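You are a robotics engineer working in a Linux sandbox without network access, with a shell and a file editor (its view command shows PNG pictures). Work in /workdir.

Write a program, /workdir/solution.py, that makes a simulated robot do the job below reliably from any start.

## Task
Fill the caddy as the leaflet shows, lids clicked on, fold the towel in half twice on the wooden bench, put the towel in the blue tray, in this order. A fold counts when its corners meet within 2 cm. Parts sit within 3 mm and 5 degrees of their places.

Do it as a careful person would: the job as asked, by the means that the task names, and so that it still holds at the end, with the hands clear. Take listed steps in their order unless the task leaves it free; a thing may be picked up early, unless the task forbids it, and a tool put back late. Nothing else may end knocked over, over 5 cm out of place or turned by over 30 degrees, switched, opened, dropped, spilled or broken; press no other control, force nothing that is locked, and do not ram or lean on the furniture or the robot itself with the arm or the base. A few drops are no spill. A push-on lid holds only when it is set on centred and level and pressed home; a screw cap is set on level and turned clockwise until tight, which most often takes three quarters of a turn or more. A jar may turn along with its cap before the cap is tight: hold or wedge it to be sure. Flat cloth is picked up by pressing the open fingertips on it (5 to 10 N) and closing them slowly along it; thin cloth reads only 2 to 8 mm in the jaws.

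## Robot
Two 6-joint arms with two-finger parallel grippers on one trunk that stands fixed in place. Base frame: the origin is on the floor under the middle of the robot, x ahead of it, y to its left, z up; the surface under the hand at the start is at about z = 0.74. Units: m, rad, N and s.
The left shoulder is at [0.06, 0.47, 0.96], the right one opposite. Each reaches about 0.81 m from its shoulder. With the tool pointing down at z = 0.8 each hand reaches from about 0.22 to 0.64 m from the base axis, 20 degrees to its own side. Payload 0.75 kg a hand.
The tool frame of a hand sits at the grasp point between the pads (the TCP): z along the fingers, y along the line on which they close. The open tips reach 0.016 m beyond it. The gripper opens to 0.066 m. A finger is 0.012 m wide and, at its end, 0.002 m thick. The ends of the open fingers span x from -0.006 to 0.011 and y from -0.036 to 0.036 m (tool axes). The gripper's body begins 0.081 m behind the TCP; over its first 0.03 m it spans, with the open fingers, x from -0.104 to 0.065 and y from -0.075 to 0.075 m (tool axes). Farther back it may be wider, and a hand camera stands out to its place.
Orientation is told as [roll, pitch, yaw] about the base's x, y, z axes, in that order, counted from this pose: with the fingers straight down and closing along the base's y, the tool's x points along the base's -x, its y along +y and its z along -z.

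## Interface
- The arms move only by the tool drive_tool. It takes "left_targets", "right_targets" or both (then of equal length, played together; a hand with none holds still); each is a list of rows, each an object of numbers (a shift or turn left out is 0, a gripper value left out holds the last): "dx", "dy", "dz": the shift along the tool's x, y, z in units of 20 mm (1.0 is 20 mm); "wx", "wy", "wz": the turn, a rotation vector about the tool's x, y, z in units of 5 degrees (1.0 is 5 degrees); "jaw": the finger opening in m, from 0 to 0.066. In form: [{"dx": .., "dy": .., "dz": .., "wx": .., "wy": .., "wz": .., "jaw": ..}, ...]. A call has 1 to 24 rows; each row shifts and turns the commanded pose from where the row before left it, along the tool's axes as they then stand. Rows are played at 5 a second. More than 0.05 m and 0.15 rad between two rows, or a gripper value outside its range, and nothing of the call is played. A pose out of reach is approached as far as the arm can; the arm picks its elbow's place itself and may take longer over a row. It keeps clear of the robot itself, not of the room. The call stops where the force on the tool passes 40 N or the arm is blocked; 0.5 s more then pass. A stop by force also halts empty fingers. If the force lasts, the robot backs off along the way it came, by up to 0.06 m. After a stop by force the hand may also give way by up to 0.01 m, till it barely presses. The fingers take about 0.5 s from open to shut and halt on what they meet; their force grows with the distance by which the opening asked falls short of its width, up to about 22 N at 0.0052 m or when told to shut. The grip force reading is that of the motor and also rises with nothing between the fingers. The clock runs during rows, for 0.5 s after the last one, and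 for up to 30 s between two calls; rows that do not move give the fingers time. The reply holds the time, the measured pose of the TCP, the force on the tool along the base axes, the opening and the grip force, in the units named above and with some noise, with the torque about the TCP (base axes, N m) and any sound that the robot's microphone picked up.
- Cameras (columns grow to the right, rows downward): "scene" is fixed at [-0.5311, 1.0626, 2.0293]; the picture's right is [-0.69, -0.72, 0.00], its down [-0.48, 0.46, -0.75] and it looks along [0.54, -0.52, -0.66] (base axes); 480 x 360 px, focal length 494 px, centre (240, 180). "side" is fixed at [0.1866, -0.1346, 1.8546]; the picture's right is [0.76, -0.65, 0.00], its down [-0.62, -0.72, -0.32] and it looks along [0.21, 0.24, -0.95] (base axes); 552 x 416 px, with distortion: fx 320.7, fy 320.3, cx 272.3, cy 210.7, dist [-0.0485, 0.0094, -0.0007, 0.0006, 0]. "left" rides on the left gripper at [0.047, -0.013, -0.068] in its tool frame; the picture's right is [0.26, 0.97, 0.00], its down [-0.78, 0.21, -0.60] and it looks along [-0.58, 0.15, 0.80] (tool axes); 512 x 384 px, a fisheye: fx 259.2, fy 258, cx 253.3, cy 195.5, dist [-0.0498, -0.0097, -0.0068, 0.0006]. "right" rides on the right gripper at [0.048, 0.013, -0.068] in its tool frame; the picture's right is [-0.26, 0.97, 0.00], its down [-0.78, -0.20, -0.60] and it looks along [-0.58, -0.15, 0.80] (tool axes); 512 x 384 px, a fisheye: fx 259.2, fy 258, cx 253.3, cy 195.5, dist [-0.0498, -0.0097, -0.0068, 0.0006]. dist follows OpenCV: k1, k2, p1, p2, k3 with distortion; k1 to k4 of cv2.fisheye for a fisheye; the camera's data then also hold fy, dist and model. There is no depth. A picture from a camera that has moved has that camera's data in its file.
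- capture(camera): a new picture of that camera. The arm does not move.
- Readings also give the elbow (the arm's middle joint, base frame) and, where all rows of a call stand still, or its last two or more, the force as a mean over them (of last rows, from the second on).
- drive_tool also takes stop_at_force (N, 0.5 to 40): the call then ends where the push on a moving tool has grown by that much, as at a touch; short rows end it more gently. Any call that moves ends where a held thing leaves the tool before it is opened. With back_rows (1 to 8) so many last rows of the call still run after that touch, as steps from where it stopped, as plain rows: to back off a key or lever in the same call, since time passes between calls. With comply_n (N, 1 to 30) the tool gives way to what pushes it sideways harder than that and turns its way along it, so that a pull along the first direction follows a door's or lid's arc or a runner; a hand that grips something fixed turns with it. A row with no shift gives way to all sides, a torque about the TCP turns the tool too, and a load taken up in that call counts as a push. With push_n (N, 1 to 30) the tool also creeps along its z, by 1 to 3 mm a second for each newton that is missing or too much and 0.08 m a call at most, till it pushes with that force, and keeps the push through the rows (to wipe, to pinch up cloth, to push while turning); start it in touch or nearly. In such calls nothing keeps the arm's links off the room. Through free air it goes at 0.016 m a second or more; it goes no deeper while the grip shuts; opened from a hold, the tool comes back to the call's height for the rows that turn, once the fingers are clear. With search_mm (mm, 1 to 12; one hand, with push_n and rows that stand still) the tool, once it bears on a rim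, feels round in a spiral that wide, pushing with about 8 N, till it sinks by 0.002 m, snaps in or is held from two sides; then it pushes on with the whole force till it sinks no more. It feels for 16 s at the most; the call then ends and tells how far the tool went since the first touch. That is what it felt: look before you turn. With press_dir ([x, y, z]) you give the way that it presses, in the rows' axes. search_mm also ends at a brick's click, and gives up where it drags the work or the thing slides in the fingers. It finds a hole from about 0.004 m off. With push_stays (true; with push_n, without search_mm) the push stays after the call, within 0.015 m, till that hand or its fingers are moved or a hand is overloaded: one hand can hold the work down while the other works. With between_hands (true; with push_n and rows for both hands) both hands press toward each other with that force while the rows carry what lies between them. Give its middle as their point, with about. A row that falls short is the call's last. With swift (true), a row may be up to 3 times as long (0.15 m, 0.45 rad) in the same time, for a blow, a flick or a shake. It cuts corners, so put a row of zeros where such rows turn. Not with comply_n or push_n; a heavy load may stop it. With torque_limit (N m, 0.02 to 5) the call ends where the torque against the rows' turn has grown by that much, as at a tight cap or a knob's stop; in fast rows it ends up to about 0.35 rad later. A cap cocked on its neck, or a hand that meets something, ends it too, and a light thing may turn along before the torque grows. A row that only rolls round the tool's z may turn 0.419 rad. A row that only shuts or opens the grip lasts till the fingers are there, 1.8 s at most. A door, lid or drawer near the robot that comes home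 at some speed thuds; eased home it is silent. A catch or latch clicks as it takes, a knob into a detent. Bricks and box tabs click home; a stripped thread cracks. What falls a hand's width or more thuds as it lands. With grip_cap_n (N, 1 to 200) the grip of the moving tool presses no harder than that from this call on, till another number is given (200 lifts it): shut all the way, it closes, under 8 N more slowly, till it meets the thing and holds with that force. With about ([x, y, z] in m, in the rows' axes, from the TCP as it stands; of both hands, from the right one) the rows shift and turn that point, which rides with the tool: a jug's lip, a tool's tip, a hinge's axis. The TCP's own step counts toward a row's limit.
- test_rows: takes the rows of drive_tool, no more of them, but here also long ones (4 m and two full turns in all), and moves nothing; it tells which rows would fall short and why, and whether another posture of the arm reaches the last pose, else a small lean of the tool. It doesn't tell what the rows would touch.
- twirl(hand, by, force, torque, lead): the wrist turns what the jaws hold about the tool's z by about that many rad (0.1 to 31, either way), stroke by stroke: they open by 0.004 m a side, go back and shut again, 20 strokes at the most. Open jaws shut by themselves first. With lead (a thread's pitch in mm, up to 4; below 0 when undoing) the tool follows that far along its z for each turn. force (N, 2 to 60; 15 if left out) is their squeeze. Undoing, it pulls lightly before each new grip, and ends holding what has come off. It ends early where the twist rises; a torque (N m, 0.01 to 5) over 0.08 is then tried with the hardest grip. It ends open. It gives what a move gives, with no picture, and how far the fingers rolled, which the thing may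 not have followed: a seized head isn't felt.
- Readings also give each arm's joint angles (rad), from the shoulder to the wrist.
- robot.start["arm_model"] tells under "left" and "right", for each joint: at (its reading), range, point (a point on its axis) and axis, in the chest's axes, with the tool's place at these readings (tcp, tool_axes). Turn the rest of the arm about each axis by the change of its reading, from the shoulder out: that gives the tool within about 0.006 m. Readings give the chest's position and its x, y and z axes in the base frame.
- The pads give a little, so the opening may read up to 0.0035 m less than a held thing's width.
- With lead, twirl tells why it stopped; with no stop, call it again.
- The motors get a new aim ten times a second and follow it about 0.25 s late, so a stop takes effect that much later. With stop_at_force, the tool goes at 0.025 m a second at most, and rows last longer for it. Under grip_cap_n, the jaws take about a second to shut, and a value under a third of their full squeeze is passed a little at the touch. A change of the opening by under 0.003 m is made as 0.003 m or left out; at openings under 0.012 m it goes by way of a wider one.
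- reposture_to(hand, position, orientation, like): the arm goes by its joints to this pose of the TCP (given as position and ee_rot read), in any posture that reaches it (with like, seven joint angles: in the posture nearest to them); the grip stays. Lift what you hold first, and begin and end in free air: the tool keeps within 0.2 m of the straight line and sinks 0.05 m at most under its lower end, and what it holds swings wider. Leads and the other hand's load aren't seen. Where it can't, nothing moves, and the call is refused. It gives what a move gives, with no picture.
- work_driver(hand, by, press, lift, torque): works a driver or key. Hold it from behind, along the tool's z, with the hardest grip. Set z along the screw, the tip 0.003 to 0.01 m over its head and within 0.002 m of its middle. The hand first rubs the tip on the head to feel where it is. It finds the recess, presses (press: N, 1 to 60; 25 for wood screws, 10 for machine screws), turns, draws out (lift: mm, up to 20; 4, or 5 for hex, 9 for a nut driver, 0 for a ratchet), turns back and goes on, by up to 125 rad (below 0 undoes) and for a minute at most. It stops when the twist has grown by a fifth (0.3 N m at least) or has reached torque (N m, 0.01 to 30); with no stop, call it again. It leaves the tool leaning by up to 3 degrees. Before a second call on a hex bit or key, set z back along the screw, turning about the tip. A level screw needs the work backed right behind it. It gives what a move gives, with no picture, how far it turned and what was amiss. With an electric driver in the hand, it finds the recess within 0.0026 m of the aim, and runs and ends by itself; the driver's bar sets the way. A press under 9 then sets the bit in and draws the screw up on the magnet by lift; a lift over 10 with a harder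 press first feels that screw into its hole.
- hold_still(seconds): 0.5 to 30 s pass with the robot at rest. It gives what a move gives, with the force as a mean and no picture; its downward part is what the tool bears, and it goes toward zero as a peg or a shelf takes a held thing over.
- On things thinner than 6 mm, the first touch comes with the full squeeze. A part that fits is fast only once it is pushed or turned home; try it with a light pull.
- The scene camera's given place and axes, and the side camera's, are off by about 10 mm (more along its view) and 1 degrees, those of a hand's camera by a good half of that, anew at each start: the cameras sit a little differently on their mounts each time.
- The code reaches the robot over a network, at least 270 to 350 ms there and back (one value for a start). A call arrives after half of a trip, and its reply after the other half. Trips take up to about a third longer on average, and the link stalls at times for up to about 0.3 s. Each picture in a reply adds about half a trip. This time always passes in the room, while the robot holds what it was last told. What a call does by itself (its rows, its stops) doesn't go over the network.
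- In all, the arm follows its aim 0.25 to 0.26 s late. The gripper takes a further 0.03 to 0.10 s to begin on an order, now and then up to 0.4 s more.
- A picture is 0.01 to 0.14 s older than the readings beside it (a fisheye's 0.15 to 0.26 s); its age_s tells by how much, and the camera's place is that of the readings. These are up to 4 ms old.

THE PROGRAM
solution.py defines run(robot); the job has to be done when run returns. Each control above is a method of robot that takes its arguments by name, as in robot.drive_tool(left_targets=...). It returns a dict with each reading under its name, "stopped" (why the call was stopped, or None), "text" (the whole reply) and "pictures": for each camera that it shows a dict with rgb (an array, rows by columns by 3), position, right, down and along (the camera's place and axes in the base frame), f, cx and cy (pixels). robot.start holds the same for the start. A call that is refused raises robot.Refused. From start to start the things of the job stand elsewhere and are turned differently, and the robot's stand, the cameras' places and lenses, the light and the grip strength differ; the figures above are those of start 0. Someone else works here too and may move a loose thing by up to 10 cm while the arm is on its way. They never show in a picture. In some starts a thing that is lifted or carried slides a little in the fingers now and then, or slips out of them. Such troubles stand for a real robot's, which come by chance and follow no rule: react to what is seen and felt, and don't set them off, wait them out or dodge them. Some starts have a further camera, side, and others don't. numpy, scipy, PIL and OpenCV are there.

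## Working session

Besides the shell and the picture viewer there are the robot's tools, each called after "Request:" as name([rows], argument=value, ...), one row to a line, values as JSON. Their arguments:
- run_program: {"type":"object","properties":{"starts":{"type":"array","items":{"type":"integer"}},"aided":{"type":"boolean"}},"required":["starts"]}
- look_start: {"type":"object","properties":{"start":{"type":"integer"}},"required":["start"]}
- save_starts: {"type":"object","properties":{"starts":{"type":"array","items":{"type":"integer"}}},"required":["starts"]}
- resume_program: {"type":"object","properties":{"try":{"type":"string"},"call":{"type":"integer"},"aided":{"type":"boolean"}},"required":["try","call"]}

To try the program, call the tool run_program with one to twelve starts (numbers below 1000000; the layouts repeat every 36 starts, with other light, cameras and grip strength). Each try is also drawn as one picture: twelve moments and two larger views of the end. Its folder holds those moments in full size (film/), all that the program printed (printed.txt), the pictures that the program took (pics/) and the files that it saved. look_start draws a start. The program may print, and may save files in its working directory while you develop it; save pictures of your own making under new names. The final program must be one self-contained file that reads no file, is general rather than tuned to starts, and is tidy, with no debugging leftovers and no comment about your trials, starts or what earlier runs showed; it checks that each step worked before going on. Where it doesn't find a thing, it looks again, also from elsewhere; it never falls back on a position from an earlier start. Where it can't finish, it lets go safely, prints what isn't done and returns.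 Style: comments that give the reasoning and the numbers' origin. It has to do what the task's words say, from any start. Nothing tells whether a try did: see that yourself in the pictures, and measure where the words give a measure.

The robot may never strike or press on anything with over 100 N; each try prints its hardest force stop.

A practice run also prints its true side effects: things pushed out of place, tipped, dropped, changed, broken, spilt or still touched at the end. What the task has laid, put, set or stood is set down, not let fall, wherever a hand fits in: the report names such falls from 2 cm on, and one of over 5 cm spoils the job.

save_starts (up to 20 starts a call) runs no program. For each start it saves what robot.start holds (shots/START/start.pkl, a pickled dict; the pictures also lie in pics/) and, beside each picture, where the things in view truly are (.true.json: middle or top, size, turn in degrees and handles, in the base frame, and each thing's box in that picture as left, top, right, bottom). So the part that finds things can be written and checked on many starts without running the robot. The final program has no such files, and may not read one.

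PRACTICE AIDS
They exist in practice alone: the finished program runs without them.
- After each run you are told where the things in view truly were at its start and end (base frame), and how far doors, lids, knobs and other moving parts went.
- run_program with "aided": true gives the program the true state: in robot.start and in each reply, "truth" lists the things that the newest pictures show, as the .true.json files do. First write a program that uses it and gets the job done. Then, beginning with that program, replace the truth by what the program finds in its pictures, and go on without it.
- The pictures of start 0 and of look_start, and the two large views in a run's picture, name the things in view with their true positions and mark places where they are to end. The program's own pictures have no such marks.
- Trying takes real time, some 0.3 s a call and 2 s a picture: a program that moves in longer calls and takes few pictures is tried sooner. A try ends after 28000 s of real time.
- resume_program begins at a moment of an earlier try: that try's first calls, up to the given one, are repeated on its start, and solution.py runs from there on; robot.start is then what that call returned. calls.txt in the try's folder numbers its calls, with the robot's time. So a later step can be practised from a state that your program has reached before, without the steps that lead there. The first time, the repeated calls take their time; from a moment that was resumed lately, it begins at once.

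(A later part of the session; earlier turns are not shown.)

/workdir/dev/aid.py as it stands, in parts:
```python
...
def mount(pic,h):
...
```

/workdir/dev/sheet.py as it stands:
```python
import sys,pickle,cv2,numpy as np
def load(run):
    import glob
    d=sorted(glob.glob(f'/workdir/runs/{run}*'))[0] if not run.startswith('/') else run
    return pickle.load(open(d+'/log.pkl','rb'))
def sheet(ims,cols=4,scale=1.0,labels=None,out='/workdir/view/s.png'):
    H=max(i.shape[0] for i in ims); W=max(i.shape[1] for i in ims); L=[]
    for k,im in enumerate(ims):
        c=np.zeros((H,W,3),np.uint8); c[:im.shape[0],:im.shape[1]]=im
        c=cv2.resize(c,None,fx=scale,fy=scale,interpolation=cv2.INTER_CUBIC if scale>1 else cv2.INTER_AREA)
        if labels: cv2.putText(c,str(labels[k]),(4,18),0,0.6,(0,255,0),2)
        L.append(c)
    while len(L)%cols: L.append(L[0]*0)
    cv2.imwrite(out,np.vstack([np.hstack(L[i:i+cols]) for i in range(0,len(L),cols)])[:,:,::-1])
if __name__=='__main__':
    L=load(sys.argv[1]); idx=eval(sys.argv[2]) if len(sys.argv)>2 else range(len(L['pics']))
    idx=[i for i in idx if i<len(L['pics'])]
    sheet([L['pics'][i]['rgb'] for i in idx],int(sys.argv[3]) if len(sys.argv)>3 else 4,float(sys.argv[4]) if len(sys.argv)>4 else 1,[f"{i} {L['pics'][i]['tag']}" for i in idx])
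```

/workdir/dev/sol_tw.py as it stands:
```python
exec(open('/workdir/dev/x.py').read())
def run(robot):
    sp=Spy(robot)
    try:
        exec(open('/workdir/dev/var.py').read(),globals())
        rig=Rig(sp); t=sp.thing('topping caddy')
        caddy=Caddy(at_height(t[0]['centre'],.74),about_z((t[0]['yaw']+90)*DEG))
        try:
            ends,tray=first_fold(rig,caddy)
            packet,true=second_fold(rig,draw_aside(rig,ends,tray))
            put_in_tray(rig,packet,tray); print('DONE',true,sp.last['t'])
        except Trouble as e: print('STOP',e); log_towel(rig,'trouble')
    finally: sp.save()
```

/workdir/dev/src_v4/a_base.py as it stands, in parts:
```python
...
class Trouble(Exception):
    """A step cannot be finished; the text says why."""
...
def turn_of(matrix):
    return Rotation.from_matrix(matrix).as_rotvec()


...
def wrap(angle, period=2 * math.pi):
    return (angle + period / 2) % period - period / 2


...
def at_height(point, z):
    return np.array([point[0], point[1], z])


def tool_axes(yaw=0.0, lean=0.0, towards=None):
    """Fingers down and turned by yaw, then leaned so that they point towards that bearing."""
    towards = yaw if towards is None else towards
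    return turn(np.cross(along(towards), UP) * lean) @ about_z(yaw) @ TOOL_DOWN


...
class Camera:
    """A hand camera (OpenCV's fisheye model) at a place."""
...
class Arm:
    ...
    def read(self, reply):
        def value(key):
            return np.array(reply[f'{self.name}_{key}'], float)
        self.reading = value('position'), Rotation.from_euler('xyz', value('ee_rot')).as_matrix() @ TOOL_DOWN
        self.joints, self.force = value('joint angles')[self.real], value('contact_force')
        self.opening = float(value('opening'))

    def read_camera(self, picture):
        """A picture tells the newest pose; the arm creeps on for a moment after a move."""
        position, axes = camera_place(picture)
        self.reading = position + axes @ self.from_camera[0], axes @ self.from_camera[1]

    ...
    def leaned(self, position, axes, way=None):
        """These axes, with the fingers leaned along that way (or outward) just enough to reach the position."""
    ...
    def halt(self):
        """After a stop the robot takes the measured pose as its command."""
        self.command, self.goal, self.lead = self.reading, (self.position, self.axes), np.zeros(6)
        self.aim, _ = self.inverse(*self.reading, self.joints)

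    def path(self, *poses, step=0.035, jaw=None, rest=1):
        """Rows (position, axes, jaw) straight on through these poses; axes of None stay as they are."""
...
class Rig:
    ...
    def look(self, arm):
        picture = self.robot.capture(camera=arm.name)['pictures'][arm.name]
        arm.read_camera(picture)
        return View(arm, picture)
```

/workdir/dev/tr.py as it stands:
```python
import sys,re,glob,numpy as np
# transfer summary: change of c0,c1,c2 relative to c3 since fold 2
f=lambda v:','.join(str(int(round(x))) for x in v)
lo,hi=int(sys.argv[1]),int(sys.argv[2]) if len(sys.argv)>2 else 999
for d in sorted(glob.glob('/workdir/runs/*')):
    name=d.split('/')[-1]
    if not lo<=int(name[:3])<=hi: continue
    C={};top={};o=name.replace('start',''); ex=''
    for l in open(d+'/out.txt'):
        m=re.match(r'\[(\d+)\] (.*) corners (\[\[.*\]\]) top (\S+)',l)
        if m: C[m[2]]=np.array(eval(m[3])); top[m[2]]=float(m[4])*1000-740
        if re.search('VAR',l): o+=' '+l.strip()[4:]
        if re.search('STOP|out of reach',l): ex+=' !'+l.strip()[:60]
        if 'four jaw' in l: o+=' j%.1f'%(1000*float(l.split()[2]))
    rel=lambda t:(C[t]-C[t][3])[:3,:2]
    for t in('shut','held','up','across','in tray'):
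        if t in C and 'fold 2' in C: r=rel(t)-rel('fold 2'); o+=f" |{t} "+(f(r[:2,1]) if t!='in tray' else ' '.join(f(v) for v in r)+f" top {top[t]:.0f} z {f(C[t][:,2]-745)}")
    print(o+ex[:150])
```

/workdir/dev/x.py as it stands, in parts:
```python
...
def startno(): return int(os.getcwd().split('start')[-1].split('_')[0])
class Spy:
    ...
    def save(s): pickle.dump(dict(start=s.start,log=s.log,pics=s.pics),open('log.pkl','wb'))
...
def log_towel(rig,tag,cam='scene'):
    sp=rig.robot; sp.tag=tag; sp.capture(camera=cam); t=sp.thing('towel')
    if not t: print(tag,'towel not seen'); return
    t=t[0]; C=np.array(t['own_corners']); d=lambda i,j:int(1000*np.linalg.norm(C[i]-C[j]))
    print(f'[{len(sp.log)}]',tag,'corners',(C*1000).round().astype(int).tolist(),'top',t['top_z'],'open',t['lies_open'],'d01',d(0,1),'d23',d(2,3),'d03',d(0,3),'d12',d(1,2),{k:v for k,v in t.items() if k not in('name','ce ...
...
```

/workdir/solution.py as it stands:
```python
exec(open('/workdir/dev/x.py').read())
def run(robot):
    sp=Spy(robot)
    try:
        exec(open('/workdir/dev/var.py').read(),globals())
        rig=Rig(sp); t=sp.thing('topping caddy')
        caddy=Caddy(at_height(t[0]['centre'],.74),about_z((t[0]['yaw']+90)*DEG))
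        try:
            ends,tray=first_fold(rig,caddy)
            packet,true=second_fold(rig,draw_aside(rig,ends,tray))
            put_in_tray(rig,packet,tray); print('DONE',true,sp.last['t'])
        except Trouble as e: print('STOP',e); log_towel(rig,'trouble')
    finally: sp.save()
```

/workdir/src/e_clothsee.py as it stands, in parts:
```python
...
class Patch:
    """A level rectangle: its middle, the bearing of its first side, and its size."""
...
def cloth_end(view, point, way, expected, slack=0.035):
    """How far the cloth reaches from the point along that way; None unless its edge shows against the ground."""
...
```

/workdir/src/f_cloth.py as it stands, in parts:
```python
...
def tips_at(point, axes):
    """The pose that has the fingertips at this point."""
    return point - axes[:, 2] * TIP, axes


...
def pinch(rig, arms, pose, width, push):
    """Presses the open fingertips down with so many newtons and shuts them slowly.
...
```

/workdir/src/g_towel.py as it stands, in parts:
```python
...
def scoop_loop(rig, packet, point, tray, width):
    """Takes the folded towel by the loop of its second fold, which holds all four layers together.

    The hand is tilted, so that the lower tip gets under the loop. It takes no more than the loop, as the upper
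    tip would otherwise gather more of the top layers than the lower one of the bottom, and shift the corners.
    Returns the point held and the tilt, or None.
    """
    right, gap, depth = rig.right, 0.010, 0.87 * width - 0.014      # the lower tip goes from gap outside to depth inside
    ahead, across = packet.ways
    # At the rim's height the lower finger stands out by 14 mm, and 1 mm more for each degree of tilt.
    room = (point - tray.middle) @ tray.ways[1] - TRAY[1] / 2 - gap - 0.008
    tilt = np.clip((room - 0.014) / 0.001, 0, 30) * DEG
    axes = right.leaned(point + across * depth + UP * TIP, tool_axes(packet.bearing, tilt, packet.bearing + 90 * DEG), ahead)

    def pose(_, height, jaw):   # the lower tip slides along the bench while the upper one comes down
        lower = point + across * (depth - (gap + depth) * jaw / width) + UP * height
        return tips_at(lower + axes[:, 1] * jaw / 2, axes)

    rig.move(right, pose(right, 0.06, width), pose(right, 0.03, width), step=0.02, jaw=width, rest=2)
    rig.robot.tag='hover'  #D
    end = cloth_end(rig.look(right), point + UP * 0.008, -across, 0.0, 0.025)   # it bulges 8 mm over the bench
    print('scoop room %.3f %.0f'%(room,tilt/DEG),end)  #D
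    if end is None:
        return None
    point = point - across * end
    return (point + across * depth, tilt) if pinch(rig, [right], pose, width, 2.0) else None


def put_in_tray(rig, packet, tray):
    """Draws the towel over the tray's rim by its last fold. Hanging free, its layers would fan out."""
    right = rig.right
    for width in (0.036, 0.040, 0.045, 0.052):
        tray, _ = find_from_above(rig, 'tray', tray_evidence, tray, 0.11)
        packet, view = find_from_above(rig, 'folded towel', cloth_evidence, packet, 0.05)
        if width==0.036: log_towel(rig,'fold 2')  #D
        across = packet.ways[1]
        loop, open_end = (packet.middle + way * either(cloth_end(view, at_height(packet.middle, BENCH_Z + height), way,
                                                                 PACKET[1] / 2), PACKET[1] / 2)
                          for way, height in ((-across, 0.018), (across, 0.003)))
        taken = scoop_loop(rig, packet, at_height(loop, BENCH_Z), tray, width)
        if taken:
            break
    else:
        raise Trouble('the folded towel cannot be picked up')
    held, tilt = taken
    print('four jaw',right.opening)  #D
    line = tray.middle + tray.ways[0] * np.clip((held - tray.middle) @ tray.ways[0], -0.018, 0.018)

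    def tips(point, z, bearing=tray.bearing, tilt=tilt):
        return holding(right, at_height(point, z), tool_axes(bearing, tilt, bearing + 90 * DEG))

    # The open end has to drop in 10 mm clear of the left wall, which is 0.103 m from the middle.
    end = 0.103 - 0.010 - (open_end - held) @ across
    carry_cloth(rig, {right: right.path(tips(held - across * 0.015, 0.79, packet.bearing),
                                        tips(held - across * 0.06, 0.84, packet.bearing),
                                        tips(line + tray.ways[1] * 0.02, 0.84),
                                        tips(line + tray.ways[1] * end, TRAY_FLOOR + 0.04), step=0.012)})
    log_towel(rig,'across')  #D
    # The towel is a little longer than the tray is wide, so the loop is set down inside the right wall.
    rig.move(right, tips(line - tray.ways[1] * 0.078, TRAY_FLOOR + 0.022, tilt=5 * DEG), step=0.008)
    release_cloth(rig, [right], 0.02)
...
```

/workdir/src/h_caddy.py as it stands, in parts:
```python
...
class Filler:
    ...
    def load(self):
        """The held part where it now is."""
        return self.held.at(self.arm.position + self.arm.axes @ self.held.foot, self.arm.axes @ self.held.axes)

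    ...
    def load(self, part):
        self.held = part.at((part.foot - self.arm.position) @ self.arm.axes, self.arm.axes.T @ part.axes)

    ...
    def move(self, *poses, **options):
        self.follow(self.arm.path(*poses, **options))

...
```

```bash
cd /workdir; cat > dev/res.py <<'E'
# resumed experiments: rebuild the rig from the source run's log, pop a configuration
import json
from types import SimpleNamespace as NS
def thaw(robot,tag='laid'):
    n=startno(); d=sorted(glob.glob(f'/workdir/runs/*_start{n}/log.pkl'))[0]; L=pickle.load(open(d,'rb'))
    k=[i for i,p in enumerate(L['pics']) if p['tag']==tag][0]; call=L['pics'][k]['call']+1
    sp=Spy(robot); rig=Rig(NS(start=L['start'])); rig.robot=sp
    for a in rig.arms:
        a.robot=sp
        for p in [p for p in L['pics'] if p['cam']==a.name and 'view' in p and p['tag'] in('low','hover','high')][-1:]:
            v=p['view']; pos,axes=v['tool']; a.mount=Camera(a.mount.lens,axes.T@(v['position']-pos),axes.T@v['axes']); a.wood=v['wood']
            a.read(p['reading']); a.read_camera(p)
            def res(x): a.wrist_error=x; return turn_of(a.axes@axes.T)
            a.wrist_error=least_squares(res,np.zeros(3)).x
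        pos,ax=np.array(L['start'][a.name+'_position']),TOOL_DOWN
        a.read(robot.start); a.halt(); a.jaw=OPEN if a.opening>0.06 else a.opening
    sp.last=robot.start
    Q=json.load(open('/workdir/dev/queue.json')); cfg=Q.pop(0); json.dump(Q,open('/workdir/dev/queue.json','w')); print('VAR',json.dumps(cfg).replace('"','').replace(': ','=').replace(', ',','))
    T=[t for c in L['log'][:call] for t in c['reply'].get('truth') or []]
    tr=[t for t in T if 'tray' in t['name']][-1]; C=np.array([t for t in T if t['name']=='towel'][-1]['own_corners'])
    return sp,rig,Patch(at_height(C[3]-np.r_[PACKET/2,0],BENCH_Z+0.002),0.0,PACKET),Patch(at_height(tr['centre'],TRAY_RIM),wrap(tr['yaw']*DEG,90*DEG),TRAY),cfg
E
cat > dev/sol_tr.py <<'E'
exec(open('/workdir/dev/x.py').read()); exec(open('/workdir/dev/res.py').read())
def scoop_loop(rig, packet, point, tray, width):
    c=CFG; right=rig.right; ahead,across=packet.ways
    w,gap,depth=c['w']/1000,c['gap']/1000,c['d']/1000; point=point+ahead*c.get('fwd',0)/1000
    room = (point - tray.middle) @ tray.ways[1] - TRAY[1] / 2 - gap - 0.008
    top = np.clip((room - 0.014) / 0.001, 0, c['tilt']) * DEG
    def ax(t): return right.leaned(point + across * depth + UP * TIP, tool_axes(packet.bearing, t, packet.bearing + 90 * DEG), ahead)
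    def pose(_, height, jaw):
        if 'h' in c:
            axes=ax(min(top,math.asin(min(1,c['h']/1000/max(jaw,1e-4)))))
            lower=point+across*(depth-jaw*(axes[:,1]@across))+UP*height
        else:
            axes=ax(top); lower = point + across * (depth - (gap + depth) * jaw / w) + UP * height
        return tips_at(lower + axes[:, 1] * jaw / 2, axes)
    rig.move(right, pose(right, 0.06, w), pose(right, 0.035, w), step=0.02, jaw=w, rest=2)
    rig.robot.tag='hover'
    end = cloth_end(rig.look(right), point + UP * 0.008, -across, 0.0, 0.025)
    print('scoop room %.3f %.0f'%(room,top/DEG),end)
    if end is None: raise Trouble('unseen')
    point = point - across * end
    if not pinch(rig, [right], pose, w, c.get('push',2.0)): raise Trouble('missed')
    log_towel(rig,'held')
    return point + across * depth, top
def run(robot):
    global CFG
    sp,rig,packet,tray,CFG=thaw(robot)
    try: put_in_tray(rig,packet,tray)
    except Trouble as e: print('STOP',e); log_towel(rig,'in tray')
    finally: sp.save()
E
cp dev/sol_tr.py solution.py
cat > dev/queue.json <<'E'
[{"w":56,"tilt":30,"gap":10,"d":46,"h":3.5,"push":8},{"w":42,"tilt":35,"gap":9,"d":23},{"w":36,"tilt":30,"gap":10,"d":17.3}]
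E
```

```text
(no output)
```

Request:
resume_program(try="066_start198", call=56, aided=true)

```text
start 198: the program ran to its end; ended at 162 s after 25 calls; force stops 0; side effects: none; picture: runs/067_start198/film.png
truly, at the start (base frame, m): topping caddy middle [0.434, 0.334, 0.755], turned -86.0 degrees; syrup bottle middle [0.591, 0.48, 0.799], turned 63.0 degrees; oil bottle middle [0.637, 0.365, 0.799], turned -122.0 degrees; sugar shaker middle [0.791, 0.43, 0.772], turned -93.0 degrees; cocoa shaker middle [0.504, 0.49, 0.772], turned 132.0 degrees; bottle lid middle [0.651, 0.255, 0.757], turned 74.0 degrees; bottle lid middle [0.749, 0.311, 0.757], turned -79.0 degrees; shaker lid middle [0.563, 0.359, 0.747], turned -31.0 degrees; shaker lid middle [0.359, 0.503, 0.747], turned -33.0 degrees; towel middle [0.47, 0.021, 0.741], its own corners [[0.309, -0.215, 0.741], [0.626, -0.213, 0.741], [0.625, 0.249, 0.741], [0.308, 0.246, 0.743]], 100% lying open; wooden bench top [0.61, 0.0, 0.74], turned -90.0 degrees; blue tray top [0.465, -0.365, 0.745], turned -90.0 degrees; blue tray middle [0.465, -0.365, 0.755], turned -90.0 degrees
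truly, at the end (base frame, m): topping caddy middle [0.434, 0.334, 0.755], turned -86.0 degrees; syrup bottle middle [0.591, 0.48, 0.799], turned 63.0 degrees; oil bottle middle [0.637, 0.365, 0.799], turned -122.0 degrees; sugar shaker middle [0.791, 0.43, 0.772], turned -93.0 degrees; cocoa shaker middle [0.504, 0.49, 0.772], turned 132.0 degrees; bottle lid middle [0.651, 0.255, 0.757], turned 74.0 degrees; bottle lid middle [0.749, 0.311, 0.757], turned -79.0 degrees; shaker lid middle [0.563, 0.359, 0.747], turned -31.0 degrees; shaker lid middle [0.359, 0.503, 0.747], turned -33.0 degrees; towel middle [0.451, -0.374, 0.753], its own corners [[0.532, -0.275, 0.748], [0.516, -0.277, 0.749], [0.524, -0.267, 0.747], [0.523, -0.262, 0.746]], 25% lying open; wooden bench top [0.61, 0.0, 0.74], turned -90.0 degrees; blue tray top [0.465, -0.365, 0.745], turned -90.0 degrees; blue tray middle [0.465, -0.365, 0.755], turned -90.0 degrees
```

```bash
cd /workdir; cat runs/067*/out.txt | cut -c1-220; cat runs/067*/printed.txt | tail; python dev/tr.py 67
```

```text
VAR {w=56,tilt=30,gap=10,d=46,h=3.5,push=8}
[5] fold 2 corners [[512, 26, 745], [503, 19, 744], [512, 28, 742], [512, 24, 741]] top 0.772 open 0.26 d01 11 d23 4 d03 4 d12 12 
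scoop room 0.061 30 0.0015000000000000226
[12] t=134.1 touch r p=[ 0.406  -0.16    0.7579] e=[0.6 0.7 0. ] eR=[ 0.2 -0.3  0.2] F=[-1.4 -1.4  6.3] jaw=0.0557
[14] t=139.8 shut r p=[ 0.409  -0.1377  0.7557] e=[0.3 2.2 1.7] eR=[0.4 0.4 0.1] F=[-4.9 -5.9 14.4] jaw=0.0034
pinched [0.0031]
[16] held corners [[515, 31, 745], [505, 25, 744], [514, 34, 742], [514, 31, 741]] top 0.788 open 0.24 d01 11 d23 3 d03 4 d12 12 
four jaw 0.0031
[19] across corners [[535, -270, 754], [518, -271, 754], [528, -264, 758], [526, -262, 758]] top 0.802 open 0.24 d01 17 d23 2 d03 12 d12 12 
[25] in tray corners [[532, -275, 748], [516, -277, 749], [524, -267, 747], [523, -262, 746]] top 0.788 open 0.25 d01 16 d23 5 d03 15 d12 12 
in tray 0.8121739130434782 0.0
067_198 {w=56,tilt=30,gap=10,d=46,h=3.5,push=8} j3.1 |held -2,-1 |across -10,-4 |in tray 9,-15 2,-10 1,-9 top 48 z 3,4,2,1
```

Request:
resume_program(try="066_start198", call=56, aided=true)

```text
start 198: the program ran to its end; ended at 161 s after 25 calls; force stops 0; side effects: none; picture: runs/068_start198/film.png
truly, at the start (base frame, m): topping caddy middle [0.434, 0.334, 0.755], turned -86.0 degrees; syrup bottle middle [0.591, 0.48, 0.799], turned 63.0 degrees; oil bottle middle [0.637, 0.365, 0.799], turned -122.0 degrees; sugar shaker middle [0.791, 0.43, 0.772], turned -93.0 degrees; cocoa shaker middle [0.504, 0.49, 0.772], turned 132.0 degrees; bottle lid middle [0.651, 0.255, 0.757], turned 74.0 degrees; bottle lid middle [0.749, 0.311, 0.757], turned -79.0 degrees; shaker lid middle [0.563, 0.359, 0.747], turned -31.0 degrees; shaker lid middle [0.359, 0.503, 0.747], turned -33.0 degrees; towel middle [0.47, 0.021, 0.741], its own corners [[0.309, -0.215, 0.741], [0.626, -0.213, 0.741], [0.625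, 0.249, 0.741], [0.308, 0.246, 0.743]], 100% lying open; wooden bench top [0.61, 0.0, 0.74], turned -90.0 degrees; blue tray top [0.465, -0.365, 0.745], turned -90.0 degrees; blue tray middle [0.465, -0.365, 0.755], turned -90.0 degrees
truly, at the end (base frame, m): topping caddy middle [0.434, 0.334, 0.755], turned -86.0 degrees; syrup bottle middle [0.591, 0.48, 0.799], turned 63.0 degrees; oil bottle middle [0.637, 0.365, 0.799], turned -122.0 degrees; sugar shaker middle [0.791, 0.43, 0.772], turned -93.0 degrees; cocoa shaker middle [0.504, 0.49, 0.772], turned 132.0 degrees; bottle lid middle [0.651, 0.255, 0.757], turned 74.0 degrees; bottle lid middle [0.749, 0.311, 0.757], turned -79.0 degrees; shaker lid middle [0.563, 0.359, 0.747], turned -31.0 degrees; shaker lid middle [0.359, 0.503, 0.747], turned -33.0 degrees; towel middle [0.438, -0.377, 0.753], its own corners [[0.526, -0.28, 0.746], [0.493, -0.274, 0.75], [0.5, -0.264, 0.747], [0.501, -0.267, 0.746]], 25% lying open; wooden bench top [0.61, 0.0, 0.74], turned -90.0 degrees; blue tray top [0.465, -0.365, 0.745], turned -90.0 degrees; blue tray middle [0.465, -0.365, 0.755], turned -90.0 degrees
```

```bash
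cd /workdir; python dev/tr.py 67; cat > dev/tv2.py <<'E'
import sys,glob; sys.path.insert(0,'/workdir/dev')
from sheet import load,sheet
ims=[];lab=[]
for r in sys.argv[1:]:
    L=load(r)
    for t in('touch','shut'):
        p=[p for p in L['pics'] if p['tag']==t][-1]; ims.append(p['rgb']); lab.append(r+' '+t)
    p=[p for p in L['pics'] if p['tag']=='tray'][-1]; ims.append(p['rgb']); lab.append(r+' end')
sheet(ims,3,1.0,lab)
E
python dev/tv2.py 067 068
```

```text
067_198 {w=56,tilt=30,gap=10,d=46,h=3.5,push=8} j3.1 |held -2,-1 |across -10,-4 |in tray 9,-15 2,-10 1,-9 top 48 z 3,4,2,1
068_198 {w=42,tilt=35,gap=9,d=23} j3.4 |held -15,0 |across -16,-1 |in tray 25,-15 1,-2 -1,-1 top 55 z 1,5,2,1
```

View /workdir/view/s.png

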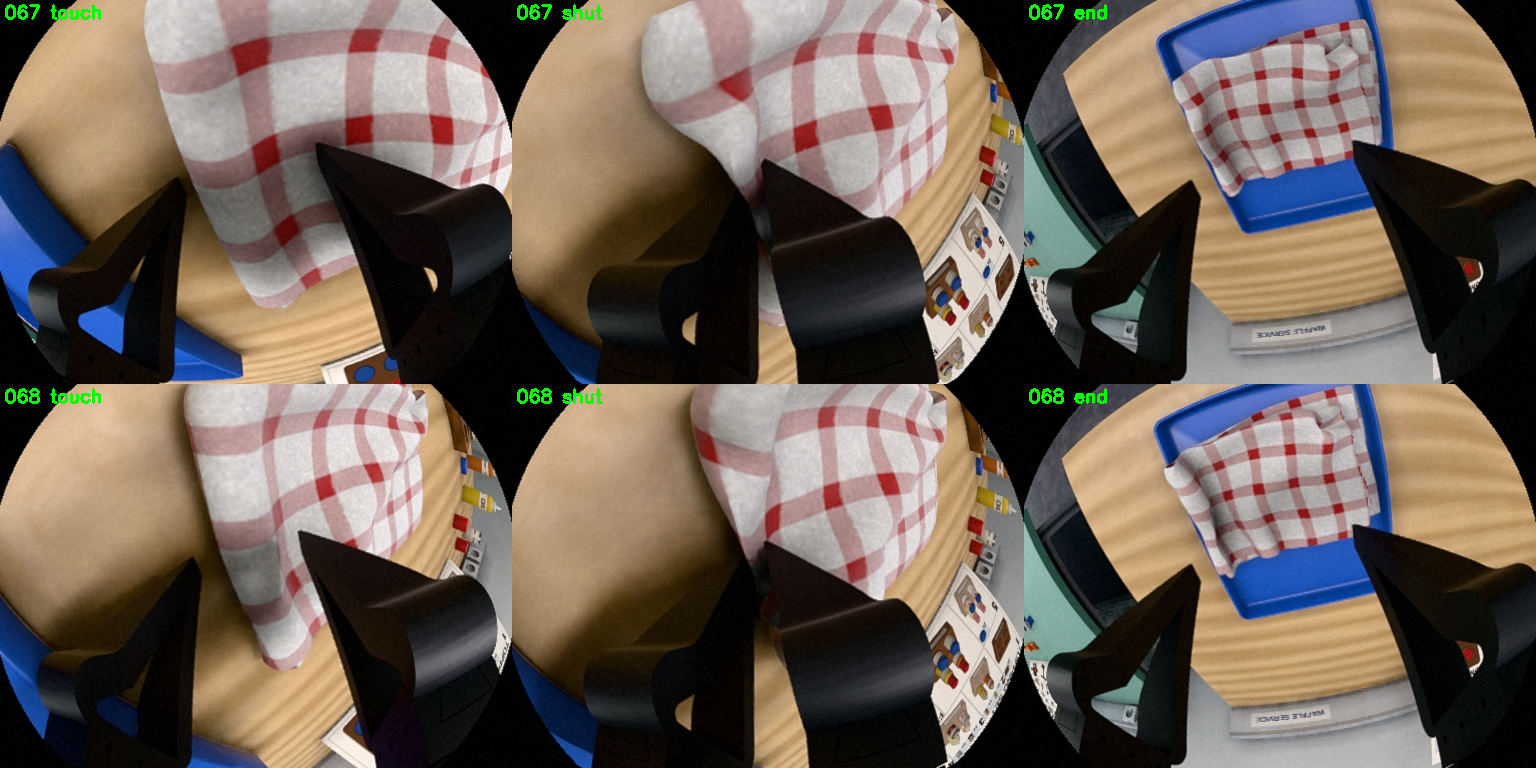

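```bash
cd /workdir; cat > dev/queue.json <<'E'
[{"w":50,"tilt":30,"gap":8,"d":42,"h":2.0,"push":8},{"w":46,"tilt":30,"gap":8,"d":38,"h":3.0,"push":8,"fwd":20},{"w":36,"tilt":30,"gap":10,"d":17.3,"fwd":-30},{"w":36,"tilt":30,"gap":10,"d":17.3,"fwd":30}]
E
```

```text
(no output)
```

Request:
resume_program(try="066_start198", call=56, aided=true)

```text
start 198: the program ran to its end; ended at 161 s after 25 calls; force stops 0; side effects: none; picture: runs/069_start198/film.png
truly, at the start (base frame, m): topping caddy middle [0.434, 0.334, 0.755], turned -86.0 degrees; syrup bottle middle [0.591, 0.48, 0.799], turned 63.0 degrees; oil bottle middle [0.637, 0.365, 0.799], turned -122.0 degrees; sugar shaker middle [0.791, 0.43, 0.772], turned -93.0 degrees; cocoa shaker middle [0.504, 0.49, 0.772], turned 132.0 degrees; bottle lid middle [0.651, 0.255, 0.757], turned 74.0 degrees; bottle lid middle [0.749, 0.311, 0.757], turned -79.0 degrees; shaker lid middle [0.563, 0.359, 0.747], turned -31.0 degrees; shaker lid middle [0.359, 0.503, 0.747], turned -33.0 degrees; towel middle [0.47, 0.021, 0.741], its own corners [[0.309, -0.215, 0.741], [0.626, -0.213, 0.741], [0.625, 0.249, 0.741], [0.308, 0.246, 0.743]], 100% lying open; wooden bench top [0.61, 0.0, 0.74], turned -90.0 degrees; blue tray top [0.465, -0.365, 0.745], turned -90.0 degrees; blue tray middle [0.465, -0.365, 0.755], turned -90.0 degrees
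truly, at the end (base frame, m): topping caddy middle [0.434, 0.334, 0.755], turned -86.0 degrees; syrup bottle middle [0.591, 0.48, 0.799], turned 63.0 degrees; oil bottle middle [0.637, 0.365, 0.799], turned -122.0 degrees; sugar shaker middle [0.791, 0.43, 0.772], turned -93.0 degrees; cocoa shaker middle [0.504, 0.49, 0.772], turned 132.0 degrees; bottle lid middle [0.651, 0.255, 0.757], turned 74.0 degrees; bottle lid middle [0.749, 0.311, 0.757], turned -79.0 degrees; shaker lid middle [0.563, 0.359, 0.747], turned -31.0 degrees; shaker lid middle [0.359, 0.503, 0.747], turned -33.0 degrees; towel middle [0.438, -0.369, 0.752], its own corners [[0.522, -0.266, 0.752], [0.487, -0.266, 0.761], [0.493, -0.262, 0.767], [0.495, -0.262, 0.762]], 26% lying open; wooden bench top [0.61, 0.0, 0.74], turned -90.0 degrees; blue tray top [0.465, -0.365, 0.745], turned -90.0 degrees; blue tray middle [0.465, -0.365, 0.755], turned -90.0 degrees
```

Request:
resume_program(try="066_start198", call=56, aided=true)

```text
start 198: the program ran to its end; ended at 161 s after 25 calls; force stops 0; side effects: none; picture: runs/070_start198/film.png
truly, at the start (base frame, m): topping caddy middle [0.434, 0.334, 0.755], turned -86.0 degrees; syrup bottle middle [0.591, 0.48, 0.799], turned 63.0 degrees; oil bottle middle [0.637, 0.365, 0.799], turned -122.0 degrees; sugar shaker middle [0.791, 0.43, 0.772], turned -93.0 degrees; cocoa shaker middle [0.504, 0.49, 0.772], turned 132.0 degrees; bottle lid middle [0.651, 0.255, 0.757], turned 74.0 degrees; bottle lid middle [0.749, 0.311, 0.757], turned -79.0 degrees; shaker lid middle [0.563, 0.359, 0.747], turned -31.0 degrees; shaker lid middle [0.359, 0.503, 0.747], turned -33.0 degrees; towel middle [0.47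, 0.021, 0.741], its own corners [[0.309, -0.215, 0.741], [0.626, -0.213, 0.741], [0.625, 0.249, 0.741], [0.308, 0.246, 0.743]], 100% lying open; wooden bench top [0.61, 0.0, 0.74], turned -90.0 degrees; blue tray top [0.465, -0.365, 0.745], turned -90.0 degrees; blue tray middle [0.465, -0.365, 0.755], turned -90.0 degrees
truly, at the end (base frame, m): topping caddy middle [0.434, 0.334, 0.755], turned -86.0 degrees; syrup bottle middle [0.591, 0.48, 0.799], turned 63.0 degrees; oil bottle middle [0.637, 0.365, 0.799], turned -122.0 degrees; sugar shaker middle [0.791, 0.43, 0.772], turned -93.0 degrees; cocoa shaker middle [0.504, 0.49, 0.772], turned 132.0 degrees; bottle lid middle [0.651, 0.255, 0.757], turned 74.0 degrees; bottle lid middle [0.749, 0.311, 0.757], turned -79.0 degrees; shaker lid middle [0.563, 0.359, 0.747], turned -31.0 degrees; shaker lid middle [0.359, 0.503, 0.747], turned -33.0 degrees; towel middle [0.433, -0.37, 0.753], its own corners [[0.516, -0.268, 0.748], [0.503, -0.274, 0.749], [0.511, -0.265, 0.747], [0.512, -0.268, 0.746]], 25% lying open; wooden bench top [0.61, 0.0, 0.74], turned -90.0 degrees; blue tray top [0.465, -0.365, 0.745], turned -90.0 degrees; blue tray middle [0.465, -0.365, 0.755], turned -90.0 degrees
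```

Request:
resume_program(try="066_start198", call=56, aided=true)

```text
start 198: the program ran to its end; ended at 165 s after 25 calls; force stops 0; side effects: none; picture: runs/071_start198/film.png
truly, at the start (base frame, m): topping caddy middle [0.434, 0.334, 0.755], turned -86.0 degrees; syrup bottle middle [0.591, 0.48, 0.799], turned 63.0 degrees; oil bottle middle [0.637, 0.365, 0.799], turned -122.0 degrees; sugar shaker middle [0.791, 0.43, 0.772], turned -93.0 degrees; cocoa shaker middle [0.504, 0.49, 0.772], turned 132.0 degrees; bottle lid middle [0.651, 0.255, 0.757], turned 74.0 degrees; bottle lid middle [0.749, 0.311, 0.757], turned -79.0 degrees; shaker lid middle [0.563, 0.359, 0.747], turned -31.0 degrees; shaker lid middle [0.359, 0.503, 0.747], turned -33.0 degrees; towel middle [0.47, 0.021, 0.741], its own corners [[0.309, -0.215, 0.741], [0.626, -0.213, 0.741], [0.625, 0.249, 0.741], [0.308, 0.246, 0.743]], 100% lying open; wooden bench top [0.61, 0.0, 0.74], turned -90.0 degrees; blue tray top [0.465, -0.365, 0.745], turned -90.0 degrees; blue tray middle [0.465, -0.365, 0.755], turned -90.0 degrees
truly, at the end (base frame, m): topping caddy middle [0.434, 0.334, 0.755], turned -86.0 degrees; syrup bottle middle [0.591, 0.48, 0.799], turned 63.0 degrees; oil bottle middle [0.637, 0.365, 0.799], turned -122.0 degrees; sugar shaker middle [0.791, 0.43, 0.772], turned -93.0 degrees; cocoa shaker middle [0.504, 0.49, 0.772], turned 132.0 degrees; bottle lid middle [0.651, 0.255, 0.757], turned 74.0 degrees; bottle lid middle [0.749, 0.311, 0.757], turned -79.0 degrees; shaker lid middle [0.563, 0.359, 0.747], turned -31.0 degrees; shaker lid middle [0.359, 0.503, 0.747], turned -33.0 degrees; towel middle [0.454,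 -0.373, 0.753], its own corners [[0.506, -0.262, 0.771], [0.496, -0.267, 0.758], [0.505, -0.262, 0.763], [0.507, -0.262, 0.756]], 24% lying open; wooden bench top [0.61, 0.0, 0.74], turned -90.0 degrees; blue tray top [0.465, -0.365, 0.745], turned -90.0 degrees; blue tray middle [0.465, -0.365, 0.755], turned -90.0 degrees
```

Request:
resume_program(try="066_start198", call=56, aided=true)

```text
start 198: the program ran to its end; ended at 162 s after 25 calls; force stops 0; side effects: none; picture: runs/072_start198/film.png
truly, at the start (base frame, m): topping caddy middle [0.434, 0.334, 0.755], turned -86.0 degrees; syrup bottle middle [0.591, 0.48, 0.799], turned 63.0 degrees; oil bottle middle [0.637, 0.365, 0.799], turned -122.0 degrees; sugar shaker middle [0.791, 0.43, 0.772], turned -93.0 degrees; cocoa shaker middle [0.504, 0.49, 0.772], turned 132.0 degrees; bottle lid middle [0.651, 0.255, 0.757], turned 74.0 degrees; bottle lid middle [0.749, 0.311, 0.757], turned -79.0 degrees; shaker lid middle [0.563, 0.359, 0.747], turned -31.0 degrees; shaker lid middle [0.359, 0.503, 0.747], turned -33.0 degrees; towel middle [0.47, 0.021, 0.741], its own corners [[0.309, -0.215, 0.741], [0.626, -0.213, 0.741], [0.625, 0.249, 0.741], [0.308, 0.246, 0.743]], 100% lying open; wooden bench top [0.61, 0.0, 0.74], turned -90.0 degrees; blue tray top [0.465, -0.365, 0.745], turned -90.0 degrees; blue tray middle [0.465, -0.365, 0.755], turned -90.0 degrees
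truly, at the end (base frame, m): topping caddy middle [0.434, 0.334, 0.755], turned -86.0 degrees; syrup bottle middle [0.591, 0.48, 0.799], turned 63.0 degrees; oil bottle middle [0.637, 0.365, 0.799], turned -122.0 degrees; sugar shaker middle [0.791, 0.43, 0.772], turned -93.0 degrees; cocoa shaker middle [0.504, 0.49, 0.772], turned 132.0 degrees; bottle lid middle [0.651, 0.255, 0.757], turned 74.0 degrees; bottle lid middle [0.749, 0.311, 0.757], turned -79.0 degrees; shaker lid middle [0.563, 0.359, 0.747], turned -31.0 degrees; shaker lid middle [0.359, 0.503, 0.747], turned -33.0 degrees; towel middle [0.419, -0.377, 0.753], its own corners [[0.5, -0.276, 0.747], [0.48, -0.278, 0.749], [0.488, -0.269, 0.747], [0.49, -0.274, 0.746]], 24% lying open; wooden bench top [0.61, 0.0, 0.74], turned -90.0 degrees; blue tray top [0.465, -0.366, 0.745], turned -90.0 degrees; blue tray middle [0.465, -0.366, 0.755], turned -90.0 degrees
```

```bash
cd /workdir; python dev/tr.py 69
```

```text
069_198 {w=50,tilt=30,gap=8,d=42,h=2.0,push=8} j6.5 |held 0,0 |across -6,0 |in tray 27,-6 1,1 -2,-4 top 45 z 7,16,22,17
070_198 {w=46,tilt=30,gap=8,d=38,h=3.0,push=8,fwd=20} j7.7 |held -1,0 |across -2,-1 |in tray 4,-2 0,-1 -1,-1 top 42 z 3,4,2,1
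071_198 {w=36,tilt=30,gap=10,d=17.3,fwd=-30} j2.9 |held 1,1 |across -1,0 |in tray -1,-2 -2,0 -2,-4 top 59 z 26,13,18,11
072_198 {w=36,tilt=30,gap=10,d=17.3,fwd=30} j2.6 |held -7,0 |across -5,1 |in tray 10,-4 -1,1 -2,1 top 58 z 2,4,2,1
```

```bash
cd /workdir/dev; cat tr2.py; python tr2.py 069 070 068 | cut -c1-200; python tv2.py 069 070 072
```

```text
import sys,glob,numpy as np
from sheet import *
for run in sys.argv[1:]:
    L=load(run); k=[p['call'] for p in L['pics'] if p['tag']=='fold 2'][0]; last=None; print('==',run)
    tags={p['call']:p['tag'] for p in L['pics']}
    for i,e in enumerate(L['log']):
        if i+1<k: continue
        r=e['reply']; t=[t for t in r.get('truth') or [] if t['name']=='towel']
        if not t: continue
        C=(np.array(t[0]['own_corners'])*1000).round().astype(int); s=' '.join(str((C[j]-C[3]).tolist()) for j in range(3))+' c3 '+str(C[3].tolist())
        if s!=last: print(i+1,tags.get(i+1,''),s,r.get('right_position'),r.get('right_opening'),t[0]['top_z'])
        last=s
== 069
5 fold 2 [0, 2, 4] [-9, -5, 3] [0, 4, 1] c3 [512, 24, 741] None None 0.772
10  [0, 3, 4] [-9, -5, 3] [0, 4, 1] c3 [512, 24, 741] [0.4061, -0.1611, 0.7579] 0.0499 0.772
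13  [0, 2, 4] [-10, -5, 3] [-1, 4, 1] c3 [513, 28, 741] [0.4088, -0.1469, 0.7558] 0.0067 0.775
15  [0, 2, 4] [-10, -5, 3] [0, 4, 1] c3 [514, 32, 741] [0.4083, -0.1419, 0.7737] 0.0065 0.786
17  [17, -11, 0] [-8, -8, 3] [-2, 3, 1] c3 [486, -171, 741] [0.4425, -0.3595, 0.8435] 0.0065 0.855
18  [28, -4, -10] [-7, -5, -3] [-1, 0, 4] c3 [496, -261, 771] [0.4386, -0.4523, 0.7904] 0.0065 0.806
20  [27, -4, -9] [-8, -4, -1] [-2, 0, 5] c3 [495, -262, 762] [0.4504, -0.4433, 0.7846] 0.0065 0.794
22  [27, -4, -10] [-8, -4, -1] [-2, 0, 5] c3 [495, -262, 762] [0.4436, -0.4538, 0.8417] 0.0204 0.785
== 070
5 fold 2 [0, 2, 4] [-9, -5, 3] [0, 4, 1] c3 [512, 24, 741] None None 0.772
13  [1, 1, 4] [-10, -5, 3] [0, 4, 1] c3 [512, 27, 741] [0.4283, -0.1587, 0.7562] 0.0082 0.778
15  [1, 1, 4] [-10, -5, 3] [0, 4, 1] c3 [514, 33, 741] [0.4254, -0.151, 0.7715] 0.0077 0.787
17  [1, 2, 4] [-9, -5, 3] [-1, 4, 1] c3 [508, -191, 741] [0.4434, -0.3728, 0.838] 0.0077 0.853
18  [4, 0, 6] [-9, -6, 6] [0, 3, 7] c3 [513, -266, 746] [0.4411, -0.4598, 0.7903] 0.0077 0.809
20  [4, 0, 2] [-9, -6, 3] [-1, 3, 1] c3 [512, -268, 746] [0.4532, -0.444, 0.7859] 0.0077 0.804
== 068
5 fold 2 [0, 2, 4] [-9, -5, 3] [0, 4, 1] c3 [512, 24, 741] None None 0.772
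13  [9, -13, 1] [-9, -5, 4] [0, 4, 1] c3 [512, 24, 741] [0.4069, -0.1639, 0.7557] 0.0062 0.787
15  [10, -13, 1] [-9, -5, 4] [0, 4, 1] c3 [512, 24, 741] [0.4057, -0.1625, 0.7721] 0.0034 0.793
17  [20, -16, 0] [-8, -6, 3] [-1, 4, 1] c3 [500, -187, 741] [0.4406, -0.3818, 0.8326] 0.0031 0.851
18  [24, -14, 0] [-9, -6, 6] [-1, 2, 7] c3 [504, -264, 746] [0.4386, -0.471, 0.7888] 0.0031 0.808
20  [25, -13, 0] [-8, -7, 4] [-1, 3, 1] c3 [501, -267, 746] [0.4504, -0.4453, 0.7858] 0.0031 0.796
```

View /workdir/view/s.png

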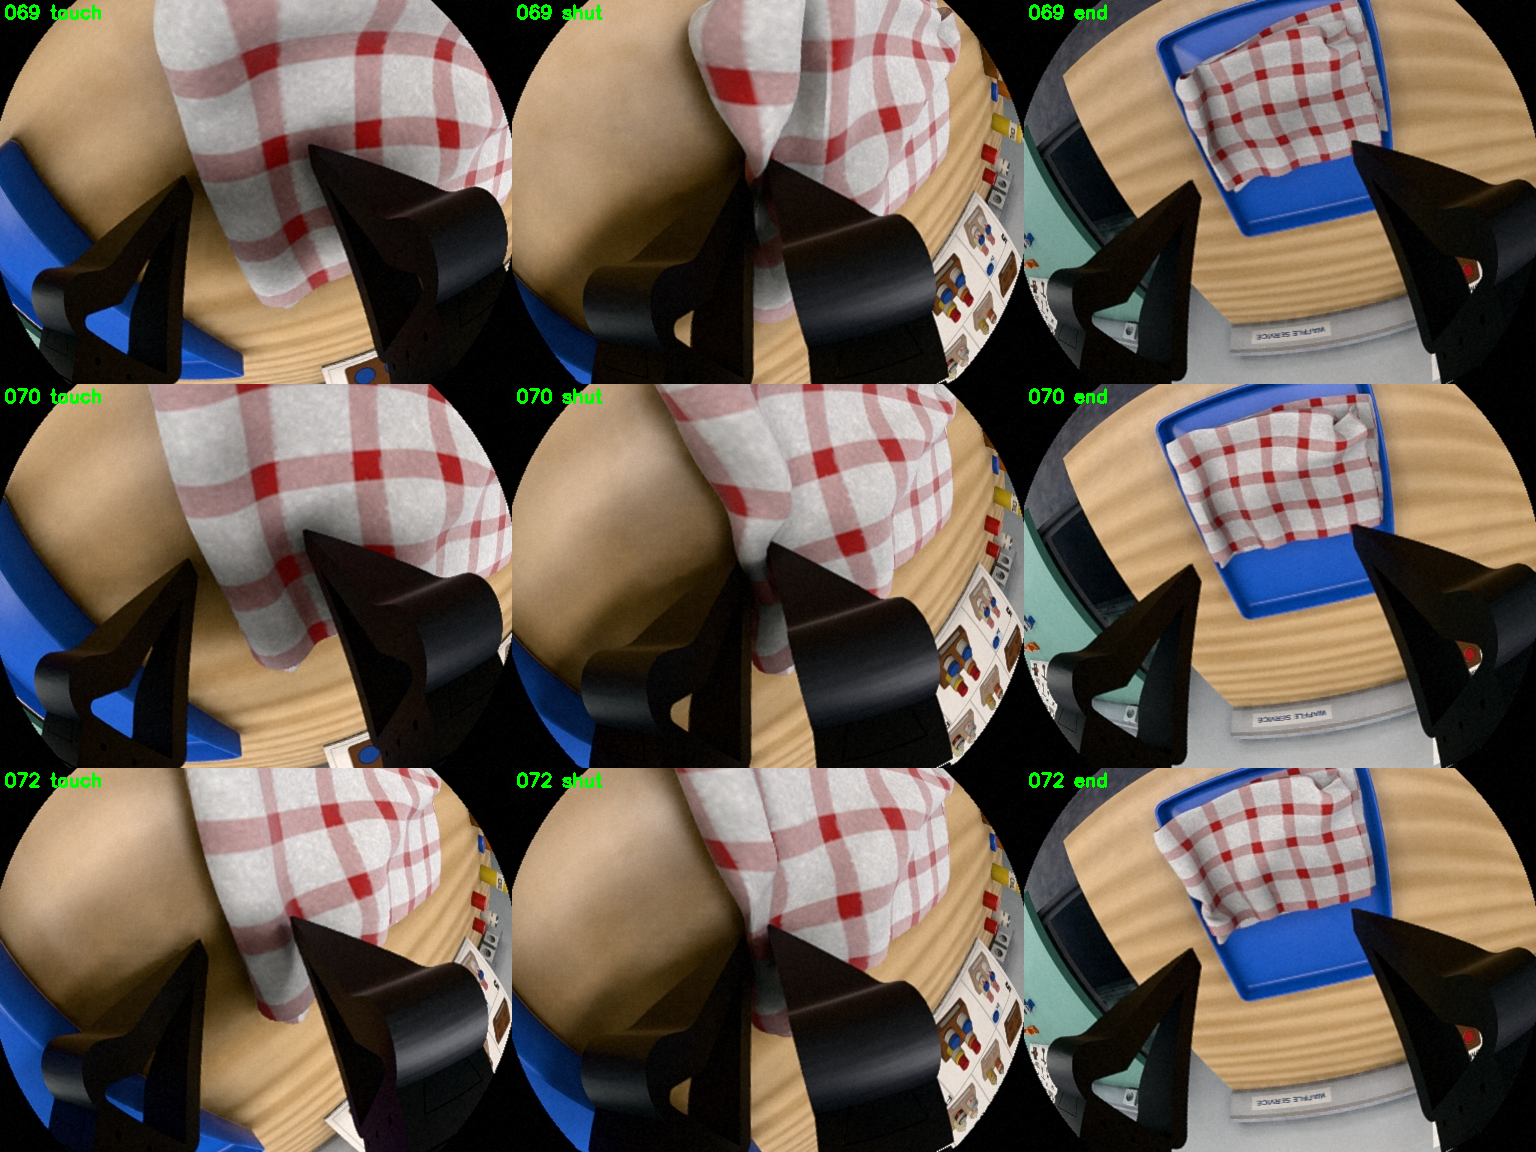

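```bash
cd /workdir; cp -r src dev/src_v5; python - <<'E'
p='/workdir/src/g_towel.py'; s=open(p).read()
a=s.index('def scoop_loop'); b=s.index('def put_in_tray')
s=s[:a]+'''def pinch_loop(rig, packet, point, tray, width):
    """Takes the folded towel by the loop of its second fold, which holds all four layers together.

    The inner tip pins the layers, so that they cannot shift, while the outer one sweeps the loop up against it.
    Returns the point held and the hand's tilt, or None.
    """
    right, gap, stack = rig.right, 0.008, STACK     # the outer tip starts clear of the loop; four pressed layers
    ahead, across = packet.ways
    # At the rim's height the outer finger stands out by 14 mm, and 1 mm more for each degree of tilt.
    room = (point - tray.middle) @ tray.ways[1] - TRAY[1] / 2 + width - 0.03
    most = np.clip((room - 0.014) / 0.001, 10, 30) * DEG

    def pose(_, height, jaw):   # the hand tilts as it shuts, to keep one tip on the layers and the other on the bench
        tilt = min(most, math.asin(stack / max(jaw, stack)))
        pin = point + across * (width - gap)
        axes = right.leaned(pin + UP * TIP, tool_axes(packet.bearing, tilt, packet.bearing + 90 * DEG), ahead)
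        return tips_at(pin + UP * (height + jaw * axes[2, 1]) - axes[:, 1] * jaw / 2, axes)

    rig.move(right, pose(right, 0.07, width), pose(right, 0.04, width), step=0.02, jaw=width, rest=2)
    rig.robot.tag='hover'  #D
    end = cloth_end(rig.look(right), point + UP * 0.008, -across, 0.0, 0.025)   # it bulges 8 mm over the bench
    print('scoop room %.3f %.0f'%(room,most/DEG),end)  #D
    if end is None:
        return None
    point = point - across * end
    return (point + across * (width - gap), most) if pinch(rig, [right], pose, width, PUSH) else None


'''+s[b:]
s=s.replace("for width in (0.036, 0.040, 0.045, 0.052):","for width in (WIDTH, 0.05, 0.056):").replace("if width==0.036:","if width==WIDTH:")
s=s.replace("taken = scoop_loop(rig, packet, at_height(loop, BENCH_Z), tray, width)","taken = pinch_loop(rig, packet, at_height(loop + packet.ways[0] * FWD, BENCH_Z), tray, width)")
s=s.replace("""np.clip((held - tray.middle) @ tray.ways[0], -0.018, 0.018)""","""(np.clip((held - tray.middle) @ tray.ways[0], -0.018, 0.018) + FWD)""")
s=s.replace("end = 0.103 - 0.010 - (open_end - held) @ across","end = 0.103 - 0.014 - (open_end - held) @ across")
open(p,'w').write(s)
E
cat > dev/var.py <<'E'
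V=startno()%2; FWD=(0.015,0.03)[V]; WIDTH=0.046; STACK=0.003; PUSH=8.0
print('VAR',V)
E
cp dev/sol_tw.py solution.py
```

```text
(no output)
```

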